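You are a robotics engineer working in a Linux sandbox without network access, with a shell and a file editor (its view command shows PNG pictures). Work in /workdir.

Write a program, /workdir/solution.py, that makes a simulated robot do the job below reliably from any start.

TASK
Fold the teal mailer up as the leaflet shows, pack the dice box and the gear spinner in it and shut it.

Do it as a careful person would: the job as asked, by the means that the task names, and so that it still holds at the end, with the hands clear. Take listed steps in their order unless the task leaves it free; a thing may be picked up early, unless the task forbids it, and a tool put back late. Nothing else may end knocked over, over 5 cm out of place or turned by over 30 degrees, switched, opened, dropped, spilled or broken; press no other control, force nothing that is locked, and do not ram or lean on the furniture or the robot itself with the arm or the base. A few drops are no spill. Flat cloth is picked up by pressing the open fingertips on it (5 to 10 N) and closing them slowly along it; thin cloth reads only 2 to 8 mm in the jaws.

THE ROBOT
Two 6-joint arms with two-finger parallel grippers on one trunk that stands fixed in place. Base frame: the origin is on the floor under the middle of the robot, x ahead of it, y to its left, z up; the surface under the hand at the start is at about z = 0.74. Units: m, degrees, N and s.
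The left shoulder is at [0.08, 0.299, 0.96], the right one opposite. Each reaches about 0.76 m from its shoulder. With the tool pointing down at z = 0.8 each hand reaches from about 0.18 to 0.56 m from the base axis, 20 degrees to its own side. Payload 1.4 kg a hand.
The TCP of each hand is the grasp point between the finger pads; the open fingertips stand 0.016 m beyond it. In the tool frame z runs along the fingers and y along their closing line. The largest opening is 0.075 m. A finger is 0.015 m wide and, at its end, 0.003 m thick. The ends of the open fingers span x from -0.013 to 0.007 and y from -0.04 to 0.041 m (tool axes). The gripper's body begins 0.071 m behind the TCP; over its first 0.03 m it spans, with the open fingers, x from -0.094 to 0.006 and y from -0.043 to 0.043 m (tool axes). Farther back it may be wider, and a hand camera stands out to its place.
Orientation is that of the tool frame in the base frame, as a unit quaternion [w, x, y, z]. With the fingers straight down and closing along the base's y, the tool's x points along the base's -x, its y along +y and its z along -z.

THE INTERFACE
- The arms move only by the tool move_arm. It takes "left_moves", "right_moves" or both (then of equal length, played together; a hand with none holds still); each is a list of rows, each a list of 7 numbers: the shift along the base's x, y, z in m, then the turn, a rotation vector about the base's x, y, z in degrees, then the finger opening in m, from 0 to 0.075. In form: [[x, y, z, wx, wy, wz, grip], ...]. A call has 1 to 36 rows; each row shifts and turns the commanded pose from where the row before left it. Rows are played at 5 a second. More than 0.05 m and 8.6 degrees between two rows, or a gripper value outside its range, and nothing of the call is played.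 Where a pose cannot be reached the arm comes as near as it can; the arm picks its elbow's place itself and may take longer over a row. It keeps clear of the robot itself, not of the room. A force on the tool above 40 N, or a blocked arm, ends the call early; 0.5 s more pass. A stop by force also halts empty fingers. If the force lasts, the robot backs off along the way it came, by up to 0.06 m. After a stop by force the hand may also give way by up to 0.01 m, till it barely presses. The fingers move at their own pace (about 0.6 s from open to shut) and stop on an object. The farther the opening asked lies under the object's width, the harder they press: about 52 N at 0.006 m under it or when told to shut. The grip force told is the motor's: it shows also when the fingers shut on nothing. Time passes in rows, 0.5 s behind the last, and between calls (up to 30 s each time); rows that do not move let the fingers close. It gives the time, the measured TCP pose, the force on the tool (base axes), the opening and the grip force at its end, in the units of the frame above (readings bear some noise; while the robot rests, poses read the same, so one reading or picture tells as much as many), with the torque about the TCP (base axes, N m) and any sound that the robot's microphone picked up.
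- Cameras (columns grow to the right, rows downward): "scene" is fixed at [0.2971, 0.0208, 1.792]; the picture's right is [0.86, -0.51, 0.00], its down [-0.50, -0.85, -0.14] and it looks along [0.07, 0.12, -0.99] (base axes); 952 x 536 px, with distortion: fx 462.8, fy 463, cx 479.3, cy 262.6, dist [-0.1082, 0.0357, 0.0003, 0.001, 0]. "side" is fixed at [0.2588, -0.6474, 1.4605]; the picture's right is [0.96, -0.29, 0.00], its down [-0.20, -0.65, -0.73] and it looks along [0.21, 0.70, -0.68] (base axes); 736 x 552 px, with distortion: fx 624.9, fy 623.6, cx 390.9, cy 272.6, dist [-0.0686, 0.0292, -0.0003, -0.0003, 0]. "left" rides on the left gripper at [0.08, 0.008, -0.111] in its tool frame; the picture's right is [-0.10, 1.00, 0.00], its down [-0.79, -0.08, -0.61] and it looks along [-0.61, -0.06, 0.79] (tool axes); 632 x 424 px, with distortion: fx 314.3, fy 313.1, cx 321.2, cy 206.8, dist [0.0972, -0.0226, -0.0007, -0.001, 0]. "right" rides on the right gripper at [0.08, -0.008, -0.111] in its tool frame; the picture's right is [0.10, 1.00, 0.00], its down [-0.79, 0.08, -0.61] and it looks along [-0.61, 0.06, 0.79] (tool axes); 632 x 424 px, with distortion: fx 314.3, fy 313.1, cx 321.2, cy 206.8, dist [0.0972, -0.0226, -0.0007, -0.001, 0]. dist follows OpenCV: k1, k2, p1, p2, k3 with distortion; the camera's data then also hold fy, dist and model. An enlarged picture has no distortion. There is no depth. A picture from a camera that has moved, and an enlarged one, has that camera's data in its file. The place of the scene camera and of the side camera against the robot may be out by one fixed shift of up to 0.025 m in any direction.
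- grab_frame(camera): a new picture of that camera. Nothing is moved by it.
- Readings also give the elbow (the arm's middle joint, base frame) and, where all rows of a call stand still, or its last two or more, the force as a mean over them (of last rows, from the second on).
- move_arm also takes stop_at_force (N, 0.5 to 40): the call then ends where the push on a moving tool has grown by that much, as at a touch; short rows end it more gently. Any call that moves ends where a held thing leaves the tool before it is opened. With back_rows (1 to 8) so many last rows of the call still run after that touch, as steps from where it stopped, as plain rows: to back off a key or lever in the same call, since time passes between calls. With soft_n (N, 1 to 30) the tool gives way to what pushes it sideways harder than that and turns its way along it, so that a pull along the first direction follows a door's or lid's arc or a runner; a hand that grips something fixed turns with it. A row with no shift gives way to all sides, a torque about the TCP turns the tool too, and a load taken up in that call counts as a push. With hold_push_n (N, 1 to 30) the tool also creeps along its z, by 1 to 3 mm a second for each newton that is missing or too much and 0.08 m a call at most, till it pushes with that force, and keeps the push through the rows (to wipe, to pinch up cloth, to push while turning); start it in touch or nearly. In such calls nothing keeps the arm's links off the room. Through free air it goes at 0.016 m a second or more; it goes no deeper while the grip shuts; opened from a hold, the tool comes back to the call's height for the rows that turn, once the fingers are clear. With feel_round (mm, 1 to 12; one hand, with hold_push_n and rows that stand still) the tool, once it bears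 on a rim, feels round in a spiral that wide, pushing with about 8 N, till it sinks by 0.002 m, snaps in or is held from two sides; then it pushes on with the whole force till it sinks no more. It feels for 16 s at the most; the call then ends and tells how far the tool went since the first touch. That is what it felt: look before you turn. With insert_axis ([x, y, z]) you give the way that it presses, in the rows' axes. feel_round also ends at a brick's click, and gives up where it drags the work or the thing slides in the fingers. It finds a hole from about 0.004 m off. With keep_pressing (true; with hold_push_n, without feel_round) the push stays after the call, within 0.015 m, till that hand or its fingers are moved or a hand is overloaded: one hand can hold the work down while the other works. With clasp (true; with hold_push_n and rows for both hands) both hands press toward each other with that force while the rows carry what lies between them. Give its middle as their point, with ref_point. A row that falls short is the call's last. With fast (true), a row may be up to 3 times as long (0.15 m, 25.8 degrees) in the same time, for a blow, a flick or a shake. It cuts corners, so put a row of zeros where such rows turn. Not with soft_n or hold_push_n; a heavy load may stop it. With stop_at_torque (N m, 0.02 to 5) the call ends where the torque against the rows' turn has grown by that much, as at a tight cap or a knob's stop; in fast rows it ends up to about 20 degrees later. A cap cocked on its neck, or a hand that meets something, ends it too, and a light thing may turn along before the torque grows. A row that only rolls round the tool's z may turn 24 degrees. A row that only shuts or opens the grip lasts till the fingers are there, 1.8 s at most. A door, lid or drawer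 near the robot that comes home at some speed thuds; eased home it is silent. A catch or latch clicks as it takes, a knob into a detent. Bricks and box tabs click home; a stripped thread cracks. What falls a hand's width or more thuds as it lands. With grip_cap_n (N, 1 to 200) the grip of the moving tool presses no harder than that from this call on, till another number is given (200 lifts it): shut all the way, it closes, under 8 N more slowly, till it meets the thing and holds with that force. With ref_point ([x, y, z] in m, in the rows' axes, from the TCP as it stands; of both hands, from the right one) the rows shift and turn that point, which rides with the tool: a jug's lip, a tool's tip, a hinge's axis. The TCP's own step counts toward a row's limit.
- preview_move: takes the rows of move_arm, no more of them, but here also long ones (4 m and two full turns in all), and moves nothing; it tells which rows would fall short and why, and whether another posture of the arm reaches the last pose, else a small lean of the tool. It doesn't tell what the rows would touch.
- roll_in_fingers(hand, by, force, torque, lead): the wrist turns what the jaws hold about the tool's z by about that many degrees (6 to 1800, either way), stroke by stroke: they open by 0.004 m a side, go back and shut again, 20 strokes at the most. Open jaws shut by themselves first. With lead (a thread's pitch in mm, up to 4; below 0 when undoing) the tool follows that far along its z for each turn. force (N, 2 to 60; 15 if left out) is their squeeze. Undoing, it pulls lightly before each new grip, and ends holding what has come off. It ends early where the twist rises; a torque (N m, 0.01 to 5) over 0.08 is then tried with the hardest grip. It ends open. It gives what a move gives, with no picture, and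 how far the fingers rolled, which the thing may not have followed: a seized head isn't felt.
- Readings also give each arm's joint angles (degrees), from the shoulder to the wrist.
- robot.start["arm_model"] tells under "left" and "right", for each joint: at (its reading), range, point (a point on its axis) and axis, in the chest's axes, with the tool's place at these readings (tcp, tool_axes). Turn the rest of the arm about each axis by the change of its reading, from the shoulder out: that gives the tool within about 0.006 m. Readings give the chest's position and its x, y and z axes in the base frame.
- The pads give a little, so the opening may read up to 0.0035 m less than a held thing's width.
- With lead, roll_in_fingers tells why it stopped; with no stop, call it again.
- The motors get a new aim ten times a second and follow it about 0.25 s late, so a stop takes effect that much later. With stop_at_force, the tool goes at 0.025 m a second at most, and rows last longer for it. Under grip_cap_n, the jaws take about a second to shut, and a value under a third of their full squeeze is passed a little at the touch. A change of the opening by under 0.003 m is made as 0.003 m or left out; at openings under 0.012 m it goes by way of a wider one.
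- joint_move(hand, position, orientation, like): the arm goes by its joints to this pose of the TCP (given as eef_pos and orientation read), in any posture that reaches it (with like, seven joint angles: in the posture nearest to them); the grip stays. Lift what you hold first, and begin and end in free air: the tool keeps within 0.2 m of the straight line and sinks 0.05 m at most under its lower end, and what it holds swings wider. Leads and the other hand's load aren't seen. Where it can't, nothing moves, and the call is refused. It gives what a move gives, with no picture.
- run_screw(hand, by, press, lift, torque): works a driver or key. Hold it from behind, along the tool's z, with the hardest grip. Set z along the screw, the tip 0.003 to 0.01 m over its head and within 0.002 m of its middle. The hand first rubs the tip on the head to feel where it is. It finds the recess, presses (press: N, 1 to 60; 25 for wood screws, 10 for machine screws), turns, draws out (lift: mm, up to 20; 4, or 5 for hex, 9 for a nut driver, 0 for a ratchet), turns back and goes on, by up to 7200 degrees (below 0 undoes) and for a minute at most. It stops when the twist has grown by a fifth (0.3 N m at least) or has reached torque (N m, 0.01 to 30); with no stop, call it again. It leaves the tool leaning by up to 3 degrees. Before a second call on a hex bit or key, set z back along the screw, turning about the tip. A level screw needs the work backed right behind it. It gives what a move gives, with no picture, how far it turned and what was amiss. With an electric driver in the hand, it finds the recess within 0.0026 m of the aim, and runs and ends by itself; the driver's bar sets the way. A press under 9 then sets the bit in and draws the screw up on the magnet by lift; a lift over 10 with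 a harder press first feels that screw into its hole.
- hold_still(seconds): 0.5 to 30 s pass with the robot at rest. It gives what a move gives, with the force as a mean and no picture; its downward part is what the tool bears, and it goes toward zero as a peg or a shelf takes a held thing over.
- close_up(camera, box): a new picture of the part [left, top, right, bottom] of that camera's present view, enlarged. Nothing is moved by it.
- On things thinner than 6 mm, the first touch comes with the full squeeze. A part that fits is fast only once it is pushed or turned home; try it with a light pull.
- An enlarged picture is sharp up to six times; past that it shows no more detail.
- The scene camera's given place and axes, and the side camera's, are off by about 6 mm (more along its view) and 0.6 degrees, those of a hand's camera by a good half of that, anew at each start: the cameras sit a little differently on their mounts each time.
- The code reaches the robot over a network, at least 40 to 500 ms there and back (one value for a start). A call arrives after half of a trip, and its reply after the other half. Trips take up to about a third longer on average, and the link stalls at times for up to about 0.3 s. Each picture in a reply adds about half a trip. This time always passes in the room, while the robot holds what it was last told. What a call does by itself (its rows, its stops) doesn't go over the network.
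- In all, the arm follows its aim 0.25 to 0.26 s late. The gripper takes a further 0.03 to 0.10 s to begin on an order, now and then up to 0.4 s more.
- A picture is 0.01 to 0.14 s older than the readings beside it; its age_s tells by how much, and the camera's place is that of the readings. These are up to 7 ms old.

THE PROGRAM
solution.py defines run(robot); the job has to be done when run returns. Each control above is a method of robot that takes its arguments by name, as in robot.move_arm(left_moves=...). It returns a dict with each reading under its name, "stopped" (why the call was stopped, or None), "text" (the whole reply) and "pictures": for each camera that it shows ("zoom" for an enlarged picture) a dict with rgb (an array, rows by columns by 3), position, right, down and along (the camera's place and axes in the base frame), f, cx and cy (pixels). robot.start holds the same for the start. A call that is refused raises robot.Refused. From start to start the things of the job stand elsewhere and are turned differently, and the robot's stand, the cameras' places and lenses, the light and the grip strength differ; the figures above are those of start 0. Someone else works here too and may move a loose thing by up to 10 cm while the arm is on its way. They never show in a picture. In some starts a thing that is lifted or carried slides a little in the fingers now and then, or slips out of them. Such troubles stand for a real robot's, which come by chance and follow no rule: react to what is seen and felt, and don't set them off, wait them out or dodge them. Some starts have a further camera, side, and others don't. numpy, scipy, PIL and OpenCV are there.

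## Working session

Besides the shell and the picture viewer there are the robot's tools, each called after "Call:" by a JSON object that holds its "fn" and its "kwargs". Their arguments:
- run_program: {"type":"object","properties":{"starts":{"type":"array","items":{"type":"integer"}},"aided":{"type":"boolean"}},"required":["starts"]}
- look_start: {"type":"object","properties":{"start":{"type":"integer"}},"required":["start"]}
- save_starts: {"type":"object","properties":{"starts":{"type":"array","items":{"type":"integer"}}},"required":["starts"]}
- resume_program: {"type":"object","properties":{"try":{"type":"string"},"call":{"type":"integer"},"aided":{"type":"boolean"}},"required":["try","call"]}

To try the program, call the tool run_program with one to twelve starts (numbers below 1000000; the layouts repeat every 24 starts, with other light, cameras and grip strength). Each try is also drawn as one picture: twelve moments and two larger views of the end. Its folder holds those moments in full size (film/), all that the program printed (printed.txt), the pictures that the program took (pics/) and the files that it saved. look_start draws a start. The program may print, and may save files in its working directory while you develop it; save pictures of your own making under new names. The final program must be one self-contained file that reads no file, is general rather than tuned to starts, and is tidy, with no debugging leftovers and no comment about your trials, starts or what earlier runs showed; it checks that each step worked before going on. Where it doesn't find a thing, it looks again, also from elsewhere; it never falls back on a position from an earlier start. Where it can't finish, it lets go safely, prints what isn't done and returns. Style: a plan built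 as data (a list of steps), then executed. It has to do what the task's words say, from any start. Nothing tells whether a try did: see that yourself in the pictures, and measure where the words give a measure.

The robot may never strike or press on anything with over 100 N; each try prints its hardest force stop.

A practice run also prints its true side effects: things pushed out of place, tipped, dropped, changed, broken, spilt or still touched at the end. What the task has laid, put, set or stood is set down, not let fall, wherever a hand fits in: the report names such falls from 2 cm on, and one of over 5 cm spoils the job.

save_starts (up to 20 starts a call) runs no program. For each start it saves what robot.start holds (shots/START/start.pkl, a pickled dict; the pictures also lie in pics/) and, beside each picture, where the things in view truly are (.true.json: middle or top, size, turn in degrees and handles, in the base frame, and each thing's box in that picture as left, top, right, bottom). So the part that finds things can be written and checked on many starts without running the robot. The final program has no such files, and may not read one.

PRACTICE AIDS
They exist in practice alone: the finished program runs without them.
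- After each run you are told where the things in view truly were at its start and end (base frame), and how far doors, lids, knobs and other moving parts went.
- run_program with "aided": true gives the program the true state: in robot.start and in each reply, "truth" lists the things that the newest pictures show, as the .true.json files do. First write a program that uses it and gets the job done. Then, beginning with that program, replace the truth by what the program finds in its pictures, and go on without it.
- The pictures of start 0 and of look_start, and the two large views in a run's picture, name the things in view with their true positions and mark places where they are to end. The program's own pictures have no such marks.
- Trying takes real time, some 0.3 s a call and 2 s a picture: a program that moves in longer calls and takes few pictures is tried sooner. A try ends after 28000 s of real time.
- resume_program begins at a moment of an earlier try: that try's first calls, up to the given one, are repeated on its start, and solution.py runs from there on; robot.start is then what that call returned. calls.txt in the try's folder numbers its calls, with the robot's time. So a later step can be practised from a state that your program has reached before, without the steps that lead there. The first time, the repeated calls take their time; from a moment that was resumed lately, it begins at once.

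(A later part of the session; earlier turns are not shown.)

View /workdir/tmp/a.png

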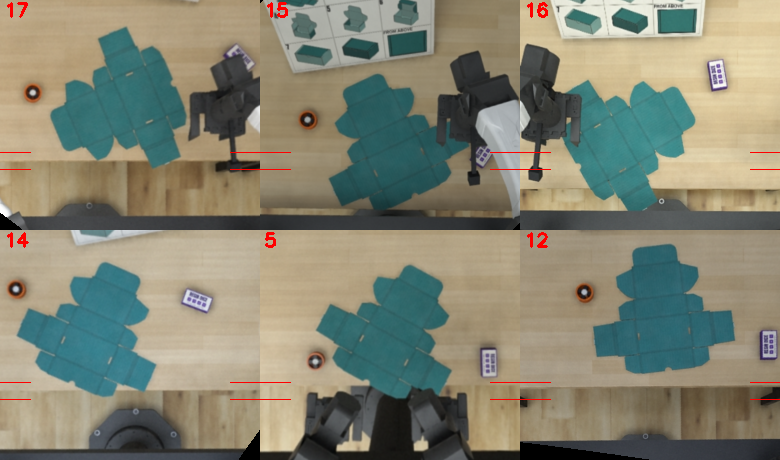

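```bash
cd /workdir && wc -l dev/*.py && cat dev/core.py
```

```text
   467 dev/core.py
   114 dev/dbg.py
   125 dev/dbg_old.py
   274 dev/items.py
   125 dev/job.py
    25 dev/kin.py
    39 dev/lib0.py
    26 dev/lib1.py
    49 dev/model.py
   107 dev/off.py
    97 dev/plan.py
   181 dev/see.py
   144 dev/sim.py
   532 dev/steps.py
    58 dev/vis0.py
  2363 total
import copy
from collections import namedtuple

import cv2
import numpy as np
from scipy.optimize import least_squares
from scipy.spatial.transform import Rotation, Slerp

MM = 0.001
TABLE = 0.74
CARD = 2.7 * MM
SIDES = ("left", "right")
JOINTS = [0, 1, 3, 4, 5, 6]


def turn(vector):
    """Rotation matrix of a rotation vector in degrees."""
    return Rotation.from_rotvec(np.radians(np.asarray(vector, float))).as_matrix()


def turn_of(matrix):
    """Rotation vector in degrees of a rotation matrix."""
    return np.degrees(Rotation.from_matrix(matrix).as_rotvec())


def frame(rotation=None, place=(0, 0, 0)):
    T = np.eye(4)
    if rotation is not None:
        T[:3, :3] = rotation
    T[:3, 3] = place
    return T


def inverse(T):
    return frame(T[:3, :3].T, -T[:3, :3].T @ T[:3, 3])


def apply(T, points):
    return np.asarray(points, float) @ T[:3, :3].T + T[:3, 3]


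def orthonormal(matrix):
    u, _, v = np.linalg.svd(matrix)
    return u @ v


def blend(A, B, t):
    return frame(turn(t * turn_of(B[:3, :3] @ A[:3, :3].T)) @ A[:3, :3], A[:3, 3] + t * (B[:3, 3] - A[:3, 3]))


def gap(A, B):
    """Shift (m) and turn (rad) that take pose B to pose A."""
    return np.r_[A[:3, 3] - B[:3, 3], np.radians(turn_of(A[:3, :3] @ B[:3, :3].T))]


def nudged(T, step):
    return frame(turn(np.degrees(step[3:])) @ T[:3, :3], T[:3, 3] + step[:3])


# ---------------------------------------------------------------- cameras

class View:
    """A picture with its lens and the camera's pose."""

    def __init__(self, picture, pose=None, bodies=()):
        self.rgb = picture["rgb"]
        self.f = np.array([picture["f"], picture.get("fy", picture["f"])], float)
        self.c = np.array([picture["cx"], picture["cy"]], float)
        self.dist = np.array(picture.get("dist", np.zeros(5)), float)
        told = frame(orthonormal(np.c_[picture["right"], picture["down"], picture["along"]]), picture["position"])
        self.pose = told if pose is None else pose
        self.smooth = cv2.GaussianBlur(self.rgb.astype("f4"), (0, 0), 0.7)
        self.green = self.smooth[..., 1] - self.smooth[..., 0]
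        self.teal = np.clip(self.green / (self.smooth[..., :2].sum(2) + 12) / 0.3, 0, 1)
        self.hide(bodies)

    def hide(self, bodies):
        """Leave out the picture's border and what lies behind these convex bodies."""
        free = np.zeros(self.teal.shape, "u1")
        free[4:-4, 4:-4] = 1
        for corners in bodies:
            if ((corners - self.pose[:3, 3]) @ self.pose[:3, 2]).min() > 0.01:
                cv2.fillConvexPoly(free, cv2.convexHull(self.project(corners).astype("i4")), 0)
        self.free = free.astype("f4")
        self.coarse = cv2.resize((2 * self.teal - 1) * self.free, None, fx=0.25, fy=0.25, interpolation=cv2.INTER_AREA)

    def project(self, points, pose=None):
        pose = self.pose if pose is None else pose
        d = (np.asarray(points, float) - pose[:3, 3]) @ pose[:3, :3]
        z = np.maximum(d[..., 2], 1e-3)
        x, y = d[..., 0] / z, d[..., 1] / z
        k1, k2, p1, p2, k3 = self.dist
        r2 = np.minimum(x * x + y * y, 3.0)
        k = 1 + r2 * (k1 + r2 * (k2 + r2 * k3))
        return np.stack([x * k + 2 * p1 * x * y + p2 * (r2 + 2 * x * x),
                         y * k + p1 * (r2 + 2 * y * y) + 2 * p2 * x * y], -1) * self.f + self.c

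    def on_level(self, pixels, z):
        """The points at height z that these pixels show."""
        K = np.array([[self.f[0], 0, self.c[0]], [0, self.f[1], self.c[1]], [0, 0, 1]])
        xy = cv2.undistortPoints(np.asarray(pixels, float).reshape(-1, 1, 2), K, self.dist).reshape(-1, 2)
        rays = np.c_[xy, np.ones(len(xy))] @ self.pose[:3, :3].T
        return self.pose[:3, 3] + rays * ((z - self.pose[2, 3]) / rays[:, 2:])

    def sample(self, pixels, image=None):
        pixels = np.clip(pixels, -1e4, 1e4).astype("f4")
        return cv2.remap(self.smooth if image is None else image, pixels[..., 0], pixels[..., 1],
                         cv2.INTER_LINEAR, borderValue=(np.nan,) * 3)


def edge_normals(view, points, along, outward, pose=None):
    """Pixels of edge points and the edges' outward unit normals in the picture."""
    uv = view.project(points, pose)
    t = view.project(points + along * MM, pose) - uv
    n = np.c_[-t[:, 1], t[:, 0]] / (np.linalg.norm(t, axis=1)[:, None] + 1e-9)
    side = ((view.project(points + outward * MM, pose) - uv) * n).sum(1)
    return uv, n * np.where(side < 0, -1, 1)[:, None]


def peak(score):
    """Index of each row's maximum, to a fraction, and its height."""
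    i = np.arange(len(score))
    k = np.clip(score.argmax(1), 1, score.shape[1] - 2)
    a, b, c = score[i, k - 1], score[i, k], score[i, k + 1]
    part = np.where((a > 0) & (c > 0), 0.5 * (a - c) / np.minimum(a - 2 * b + c, -1e-6), 0)
    return k + np.clip(part, -1, 1), b


def pixel_slope(view, points, normals, pose=None):
    """Pixels that the points move along their normals for each metre that they are shifted along x, y and z."""
    uv = view.project(points, pose)
    return np.stack([((view.project(points + 1e-4 * e, pose) - uv) * normals).sum(1) * 1e4 for e in np.eye(3)], 1)


FINGER_EDGES = [  # from, to (x, y beyond the pad, z in mm), number of points, outward direction
    ((5.06, 3.93, 13), (4.85, 7.29, -5), 8, (0, 1, 0)),
    ((4.99, 9.14, -13), (4.82, 19.8, -38), 10, (0, 1, 0)),
    ((1.98, 0.45, 16.17), (-5.02, 0.48, 16.14), 3, (0, -1, 0)),
    ((-10.32, 0.57, 11.98), (-21.47, 0.76, 0), 6, (0, -1, 0)),
    ((-25.09, 1.08, -4.02), (-43.5, 2.38, -24.03), 8, (0, -1, 0)),
    ((5.1, 1.0, 16.02), (5.1, 1.8, 16.02), 3, (1, 0, 1)),
]


def fit_mount(views, mount):
    """The hand camera's pose in the tool frame, from the outline of the wide open fingers."""
    points, along, outward = [], [], []
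    for sign in (1, -1):
        for a, b, n, out in FINGER_EDGES:
            flip = np.array([1, sign, 1])
            points += list((np.linspace(a, b, n) + [0, 37.5, 0]) * flip * MM)
            along += [np.subtract(b, a) * flip / np.linalg.norm(np.subtract(b, a))] * n
            outward += [np.multiply(out, flip)] * n
    points, along, outward = np.array(points), np.array(along), np.array(outward, float)
    view = views[0]
    light = np.max([v.smooth.mean(2) for v in views], 0)
    prior = np.diag(1 / np.r_[[3 * MM] * 3, [np.radians(0.3)] * 3] ** 2)
    tool = frame(None, mount[:3, 3])
    start = tool
    for reach in (22, 18, 14, 10, 8, 6, 4, 3, 3, 3):
        camera = frame(mount[:3, :3])
        local = apply(frame(tool[:3, :3], tool[:3, 3] - 2 * start[:3, 3]), np.zeros(3))
        here = (points - start[:3, 3]) @ tool[:3, :3].T + local + start[:3, 3]
        uv, n = edge_normals(view, here, along, outward, camera)
        steps = np.arange(-reach - 1, reach + 1.01, 0.5)
        profile = view.sample(uv[:, None] + steps[None, :, None] * n[:, None], light)
        k, height = peak(np.nan_to_num(profile[:, 4:] - profile[:, :-4]))
        miss = -reach + 0.5 * k
        slope = pixel_slope(view, here, n, camera)
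        J = np.c_[slope, np.cross(here - local - start[:3, 3], slope)]
        step = np.zeros(6)
        for _ in range(5):
            w = (height > 8) / (1 + ((miss - J @ step) / (reach / 6)) ** 2) / (reach / 8) ** 2
            step = np.linalg.solve(J.T @ (J * w[:, None]) + prior, J.T @ (w * miss) - prior @ gap(tool, start))
        tool = nudged(tool, step)
    seen = frame(tool[:3, :3], tool[:3, 3] - start[:3, 3] - tool[:3, :3] @ start[:3, 3])
    return inverse(seen) @ frame(mount[:3, :3]), float(np.median(np.abs(miss)))


# ---------------------------------------------------------------- the arms

class Arm:
    """Kinematics of one arm, with what has been learnt about the errors of its readings."""

    STIFFNESS = np.array([80, 80, 80, 10, 10, 10.0])
    MASSES = (1.47, 0.98, 0.47, 0.4, 0.6)
    ERROR_MEAN = np.r_[np.zeros(6), [0.05] * 6, [0.15] * 6, -0.14, [-0.04] * 5]
    ERROR_SPREAD = np.r_[0.7, 0.7, 0.7, 2, 2, 2, 0.01, 0.08, 0.15, 0.3, 0.6, 0.6, [0.1] * 6, [0.04] * 6]
    TOOL_SPREAD = np.r_[[1.5 * MM] * 3, [np.radians(0.2)] * 3]

    def __init__(self, start, side):
        model = start["arm_model"][side]
        chest = frame(orthonormal(np.array(start["chest axes"]).T), start["chest position"])
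        self.side = side
        self.q0 = np.radians(np.array(model["at"])[JOINTS])
        self.limits = np.radians(np.array(model["range"])[JOINTS])
        self.axes = np.array(model["axis"])[JOINTS] @ chest[:3, :3].T
        self.axes /= np.linalg.norm(self.axes, axis=1)[:, None]
        self.points = apply(chest, np.array(model["point"])[JOINTS])
        self.home = chest @ frame(orthonormal(np.array(model["tool_axes"]).T), model["tcp"])
        self.cross = [np.cross(np.eye(3), a) for a in self.axes]
        self.errors = self.ERROR_MEAN.copy()
        self.tool = np.zeros(6)
        self.heading = np.zeros(6)
        self.lead = np.radians(np.outer([-1, 1], [0.17, 0.6, 0.4, 0.2, 0.35, 0.25]))
        self.q = self.q0.copy()
        self.read(start)
        self.mount = inverse(self.reading) @ View(start["pictures"][side]).pose
        self.aim = self.reading
        self.goal = self.q.copy()
        self.push = np.zeros(6)
        self.load = np.zeros(6)
        self.grip = min(start[side + "_width"], 0.075)

    def chain(self, q):
        """Tool pose, joint axes and points on them."""
        R, t = np.eye(3), np.zeros(3)
        axes, points = np.empty((6, 3)), np.empty((6, 3))
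        for i, (d, K) in enumerate(zip(q - self.q0, self.cross)):
            axes[i], points[i] = R @ self.axes[i], R @ self.points[i] + t
            R = R @ (np.eye(3) + np.sin(d) * K + (1 - np.cos(d)) * K @ K)
            t = points[i] - R @ self.points[i]
        return frame(R, t) @ self.home, axes, points

    def jacobian(self, q):
        T, axes, points = self.chain(q)
        return T, np.vstack([np.cross(axes, T[:3, 3] - points).T, axes.T])

    def features(self, q, heading):
        """What each joint's error depends on: nothing, the torque that it bears, its sign, the last motion."""
        T, axes, p = self.chain(q)
        centres = np.array([(p[1] + p[2]) / 2, (p[2] + p[3]) / 2, p[4], p[5], apply(T, [-0.043, 0, -0.08])])
        torque = -np.cross(axes, T[:3, 3] - p) @ self.load[:3] - axes @ self.load[3:]
        for j in range(1, 6):
            arm = (np.array(self.MASSES[j - 1:])[:, None] * (centres[j - 1:] - p[j])).sum(0)
            torque[j] += 9.81 * (axes[j, 1] * arm[0] - axes[j, 0] * arm[1])
        return np.array([np.ones(6), torque, np.tanh(torque / 0.1), heading])

    def joint_error(self, q, heading):
        return np.radians((self.features(q, heading) * self.errors.reshape(4, 6)).sum(0))

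    def true_pose(self, q, heading):
        return self.chain(q + self.joint_error(q, heading))[0] @ nudged(np.eye(4), self.tool)

    def solve(self, T, q, steps=40):
        """Joint angles near q that put the bare chain at T, and what is left over in m."""
        weight = np.array([1, 1, 1, 0.2, 0.2, 0.2])
        for _ in range(steps):
            now, J = self.jacobian(q)
            e, J = gap(T, now) * weight, J * weight[:, None]
            if np.abs(e).max() < 2e-5:
                break
            d = np.linalg.solve(J.T @ J + 1e-4 * np.eye(6), J.T @ e)
            q = np.clip(q + d * min(1, 0.4 / (np.abs(d).max() + 1e-12)), self.limits[:, 0], self.limits[:, 1])
        return q, float(np.linalg.norm(e))

    def joints_for(self, T, q, heading):
        """The joint readings at which the tool truly is at T."""
        error = self.joint_error(q, heading)
        q, left = self.solve(T @ inverse(nudged(np.eye(4), self.tool)), q + error)
        return q - self.joint_error(q - error, heading), left

    def strain(self, q, load):
        """How far the joints have to be led for the tool to exert this force and torque."""
        return self.jacobian(q)[1].T @ load / self.STIFFNESS

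    def read(self, reply):
        w, x, y, z = reply[self.side + "_orientation"]
        self.reading = frame(Rotation.from_quat([x, y, z, w]).as_matrix(), reply[self.side + "_eef_pos"])
        q = np.radians(np.array(reply[self.side + "_joint angles"])[JOINTS])
        self.heading = np.clip(self.heading + np.degrees(q - self.q) / 0.15, -1, 1)
        self.q = q
        self.force = np.array(reply[self.side + "_force"])
        self.width = reply[self.side + "_width"]

    def slacken(self):
        """Note that the robot now aims the hand where it is."""
        self.aim, self.goal, self.push, self.load = self.reading, self.q.copy(), np.zeros(6), np.zeros(6)

    @property
    def pose(self):
        return self.true_pose(self.q, self.heading)

    def bodies(self):
        """The corners of the fingers and of the gripper's body, with a margin."""
        cuts = [[(x, self.width / MM / 2 + y, z) for x in (7, heel) for y in (-2, thick)] for z, heel, thick in ((18, -9, 5), (-13, -36, 11), (-66, -94, 34))]
        parts = [np.multiply(a + b, [1, sign, 1]) for a, b in zip(cuts, cuts[1:]) for sign in (1, -1)]
        parts.append([(x, y, z) for x in (9, -96) for y in (-62, 62) for z in (-58, -100)])
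        return [apply(self.pose, np.array(corners) * MM) for corners in parts]


def calibrate(arms, sightings, mailers):
    """Fit both arms' errors and the mailer's poses to (side, joints, heading, mailer index, tool pose on the mailer)."""
    size = 30
    n = 2 * size + 3 * len(mailers)
    spread = np.r_[np.tile(np.r_[Arm.ERROR_SPREAD, Arm.TOOL_SPREAD], 2), [0.1, 0.1, 0.3] * len(mailers)]
    noise = np.r_[[0.7 * MM] * 3, [np.radians(0.13)] * 3]
    for _ in range(4):
        now = np.r_[np.concatenate([np.r_[arms[s].errors - Arm.ERROR_MEAN, arms[s].tool] for s in SIDES]), np.zeros(n - 2 * size)]
        H, g, misses = np.diag(1 / spread ** 2), -now / spread ** 2, []
        for side, q, heading, index, seen in sightings:
            arm, at = arms[side], size * SIDES.index(side)
            T, M = arm.true_pose(q, heading), mailers[index]
            joint = arm.jacobian(q + arm.joint_error(q, heading))[1]
            J = np.zeros((6, n))
            J[:, at:at + 24] = np.hstack([joint * np.radians(f) for f in arm.features(q, heading)])
            J[:3, at + 24:at + 27] = J[3:, at + 27:at + 30] = T[:3, :3]
            k = 2 * size + 3 * index
            J[0, k] = J[1, k + 1] = J[5, k + 2] = -1
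            J[:3, k + 2] = -np.cross([0, 0, 1], T[:3, 3] - M[:3, 3])
            miss = gap(M @ seen, T)
            w = 1 / noise ** 2 / (1 + np.mean((miss / noise) ** 2) / 9) ** 0.5
            H += J.T @ (J * w[:, None])
            g += J.T @ (w * miss)
            misses.append(miss)
        step = np.linalg.solve(H, g)
        for i, side in enumerate(SIDES):
            arms[side].errors += step[size * i:size * i + 24]
            arms[side].tool += step[size * i + 24:size * i + 30]
        for i, (x, y, a) in enumerate(step[2 * size:].reshape(-1, 3)):
            mailers[i] = nudged(mailers[i], np.array([x, y, 0, 0, 0, a]))
    return np.array(misses)


class Way:
    """A waypoint: the tool's pose (None: stay), the opening, and a force to exert at a point of the tool."""

    def __init__(self, pose=None, grip=None, force=(0, 0, 0), point=(0, 0, 0.016), rows=1):
        self.pose, self.grip, self.rows = pose, grip, rows
        self.force, self.point = np.array(force, float), np.array(point, float)


class Rig:
    """Both arms, moved by true tool poses."""

    def __init__(self, robot):
        self.robot = robot
        self.arms = {side: Arm(robot.start, side) for side in SIDES}
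        self.lenses = {camera: View(robot.start["pictures"][camera]) for camera in ("scene", *SIDES)}
        self.scene = self.lenses["scene"].pose
        self.reply = robot.start
        self.adrift = False
        self.clicks = 0

    def call(self, name, **arguments):
        self.reply = getattr(self.robot, name)(**arguments)
        self.clicks += "heard: click" in self.reply["text"]
        if "left_eef_pos" in self.reply:
            for arm in self.arms.values():
                arm.read(self.reply)
        return self.reply

    def look(self, camera, points=None):
        """A new picture; with points, an enlarged one of the part that holds them."""
        pose = self.arms[camera].pose @ self.arms[camera].mount if camera in SIDES else self.scene
        lens = self.lenses[camera]
        if points is not None:
            pixels = np.clip(lens.project(points, pose), 0, lens.teal.shape[::-1])
            box = [int(v) for v in (*pixels.min(0), *pixels.max(0))]
        if points is None or min(box[2] - box[0], box[3] - box[1]) < 20:
            picture = self.call("grab_frame", camera=camera)["pictures"][camera]
        else:
            picture = self.call("close_up", camera=camera, box=box)["pictures"]["zoom"]
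        return View(picture, pose, [body for arm in self.arms.values() for body in arm.bodies()])

    def rows(self, arm, poses, grips, loads):
        """Rows through true poses; each joint is led by what its friction takes."""
        rows, q, heading, before = [], arm.goal, arm.heading, (arm.aim, arm.grip, arm.push, arm.load)
        for T, grip, arm.load in zip(poses, grips, loads):
            new, left = arm.joints_for(T, q, heading)
            if left > 0.003:
                arm.aim, arm.grip, arm.push, arm.load = before
                raise Trouble(f"the {arm.side} hand cannot reach {T[:3, 3].round(3)}")
            heading = np.clip(heading + np.degrees(new - q) / 0.15, -1, 1)
            arm.push = np.clip(arm.push + 8 * (new - q), arm.lead[0], arm.lead[1])
            q = new
            rows += self.rows_to(arm, q + arm.push + arm.strain(q, arm.load), grip)
        arm.goal = q
        return rows

    def rows_to(self, arm, q, grip):
        aim = arm.chain(np.clip(q, arm.limits[:, 0], arm.limits[:, 1]))[0]
        step = gap(aim, arm.aim)
        arm.aim, arm.grip = aim, grip
        n = int(max(np.linalg.norm(step[:3]) / 0.049, np.degrees(np.linalg.norm(step[3:])) / 8.5)) + 1
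        return [[float(v) for v in (*step[:3] / n, *np.degrees(step[3:]) / n, grip)]] * n

    def play(self, rows, **options):
        n = max(len(r) for r in rows.values())
        rows = {s: r + [[0.0] * 6 + [self.arms[s].grip]] * (n - len(r)) for s, r in rows.items()}
        for i in range(0, n, 36):
            reply = self.call("move_arm", **{s + "_moves": r[i:i + 36] for s, r in rows.items()}, **options)
            self.adrift |= bool(reply["stopped"]) or "out of reach" in reply["text"]
            if reply["stopped"]:
                self.take_up(rows)
                if "left the tool" not in reply["stopped"]:
                    raise Trouble(reply["stopped"])
                return False
            for side, arm in self.arms.items():
                if f"{side} hand out of reach" in reply["text"] and np.linalg.norm(gap(arm.chain(arm.goal)[0], arm.reading)[:3]) > 4 * MM:
                    arm.slacken()
                    return False
        return True

    def take_up(self, moved):
        """A stop leaves both hands slack where they are; one that was holding the work takes up its aim again."""
        rows = {}
        for side, arm in self.arms.items():
            if side in moved:
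                arm.slacken()
            else:
                arm.aim = arm.reading
                rows[side + "_moves"] = self.rows_to(arm, arm.goal + arm.push + arm.strain(arm.goal, arm.load), arm.grip)
        if rows:
            self.call("move_arm", **rows)

    def anchor(self):
        """In free air: tell the robot outright where the hands are aimed, should its aims have drifted from these."""
        for side, arm in self.arms.items():
            if self.adrift or np.degrees(np.abs(arm.goal - arm.q)).max() > 1.5:
                x, y, z, w = Rotation.from_matrix(arm.aim[:3, :3]).as_quat().tolist()
                self.call("joint_move", hand=side, position=arm.aim[:3, 3].tolist(), orientation=[w, x, y, z], like=np.insert(np.degrees(arm.goal), 2, 0).tolist())
        self.adrift = False

    def reaches(self, side, poses):
        """Whether the hand can go through these poses, by its own joints' ranges and by the robot's word."""
        arm = self.arms[side]
        q, last, rows = arm.goal, arm.aim, []
        for T in poses:
            q, left = arm.joints_for(T, q, arm.heading)
            spare = np.degrees(np.minimum(q - arm.limits[:, 0], arm.limits[:, 1] - q))
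            if left > 0.001 or spare.min() < 6 or spare[2] < 15 or (arm.chain(q)[0] @ arm.mount)[0, 3] < 0.21:
                return False
            step, last = gap(arm.chain(q)[0], last), arm.chain(q)[0]
            rows.append([*step[:3].tolist(), *np.degrees(step[3:]).tolist(), 0.075])
        return "fall short" not in self.call("preview_move", **{side + "_moves": rows})["text"]

    def move(self, paths, speed=0.15, **options):
        """paths: for each hand a list of ways; the hands pass their waypoints together."""
        arms = {s: self.arms[s] for s in paths}
        last = {s: (a.true_pose(a.goal, a.heading), a.grip, a.load) for s, a in arms.items()}
        poses, grips, loads = ({s: [] for s in paths} for _ in range(3))
        for i in range(max(len(p) for p in paths.values())):
            ends, pivots, n = {}, {}, 1
            for s, path in paths.items():
                way = path[min(i, len(path) - 1)]
                T = last[s][0] if way.pose is None else way.pose
                load = np.r_[way.force, np.cross(T[:3, :3] @ way.point, way.force)]
                ends[s], pivots[s] = (T, last[s][1] if way.grip is None else way.grip, load), frame(None, way.point)
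                step = gap(T @ pivots[s], last[s][0] @ pivots[s])
                length, angle = np.linalg.norm(step[:3]), np.linalg.norm(step[3:])
                n = max(n, way.rows, int(max(length, 0.12 * angle) / (speed / 5) + 0.999), int(np.degrees(angle) / 7.5) + 1)
            for s, pivot in pivots.items():
                poses[s] += [blend(last[s][0] @ pivot, ends[s][0] @ pivot, k / n) @ inverse(pivot) for k in range(1, n + 1)]
                grips[s] += [ends[s][1]] * n
                loads[s] += list(np.linspace(last[s][2], ends[s][2], n + 1)[1:])
            last = ends
        return self.play({s: self.rows(arms[s], poses[s], grips[s], loads[s]) for s in paths}, **options)

    def lag(self, side):
        """The shift that the hand lacks to be where it was sent."""
        arm = self.arms[side]
        return gap(arm.chain(arm.goal)[0], arm.chain(arm.q)[0])[:3]


class Trouble(Exception):
    """A step cannot go on as it was meant to."""
```

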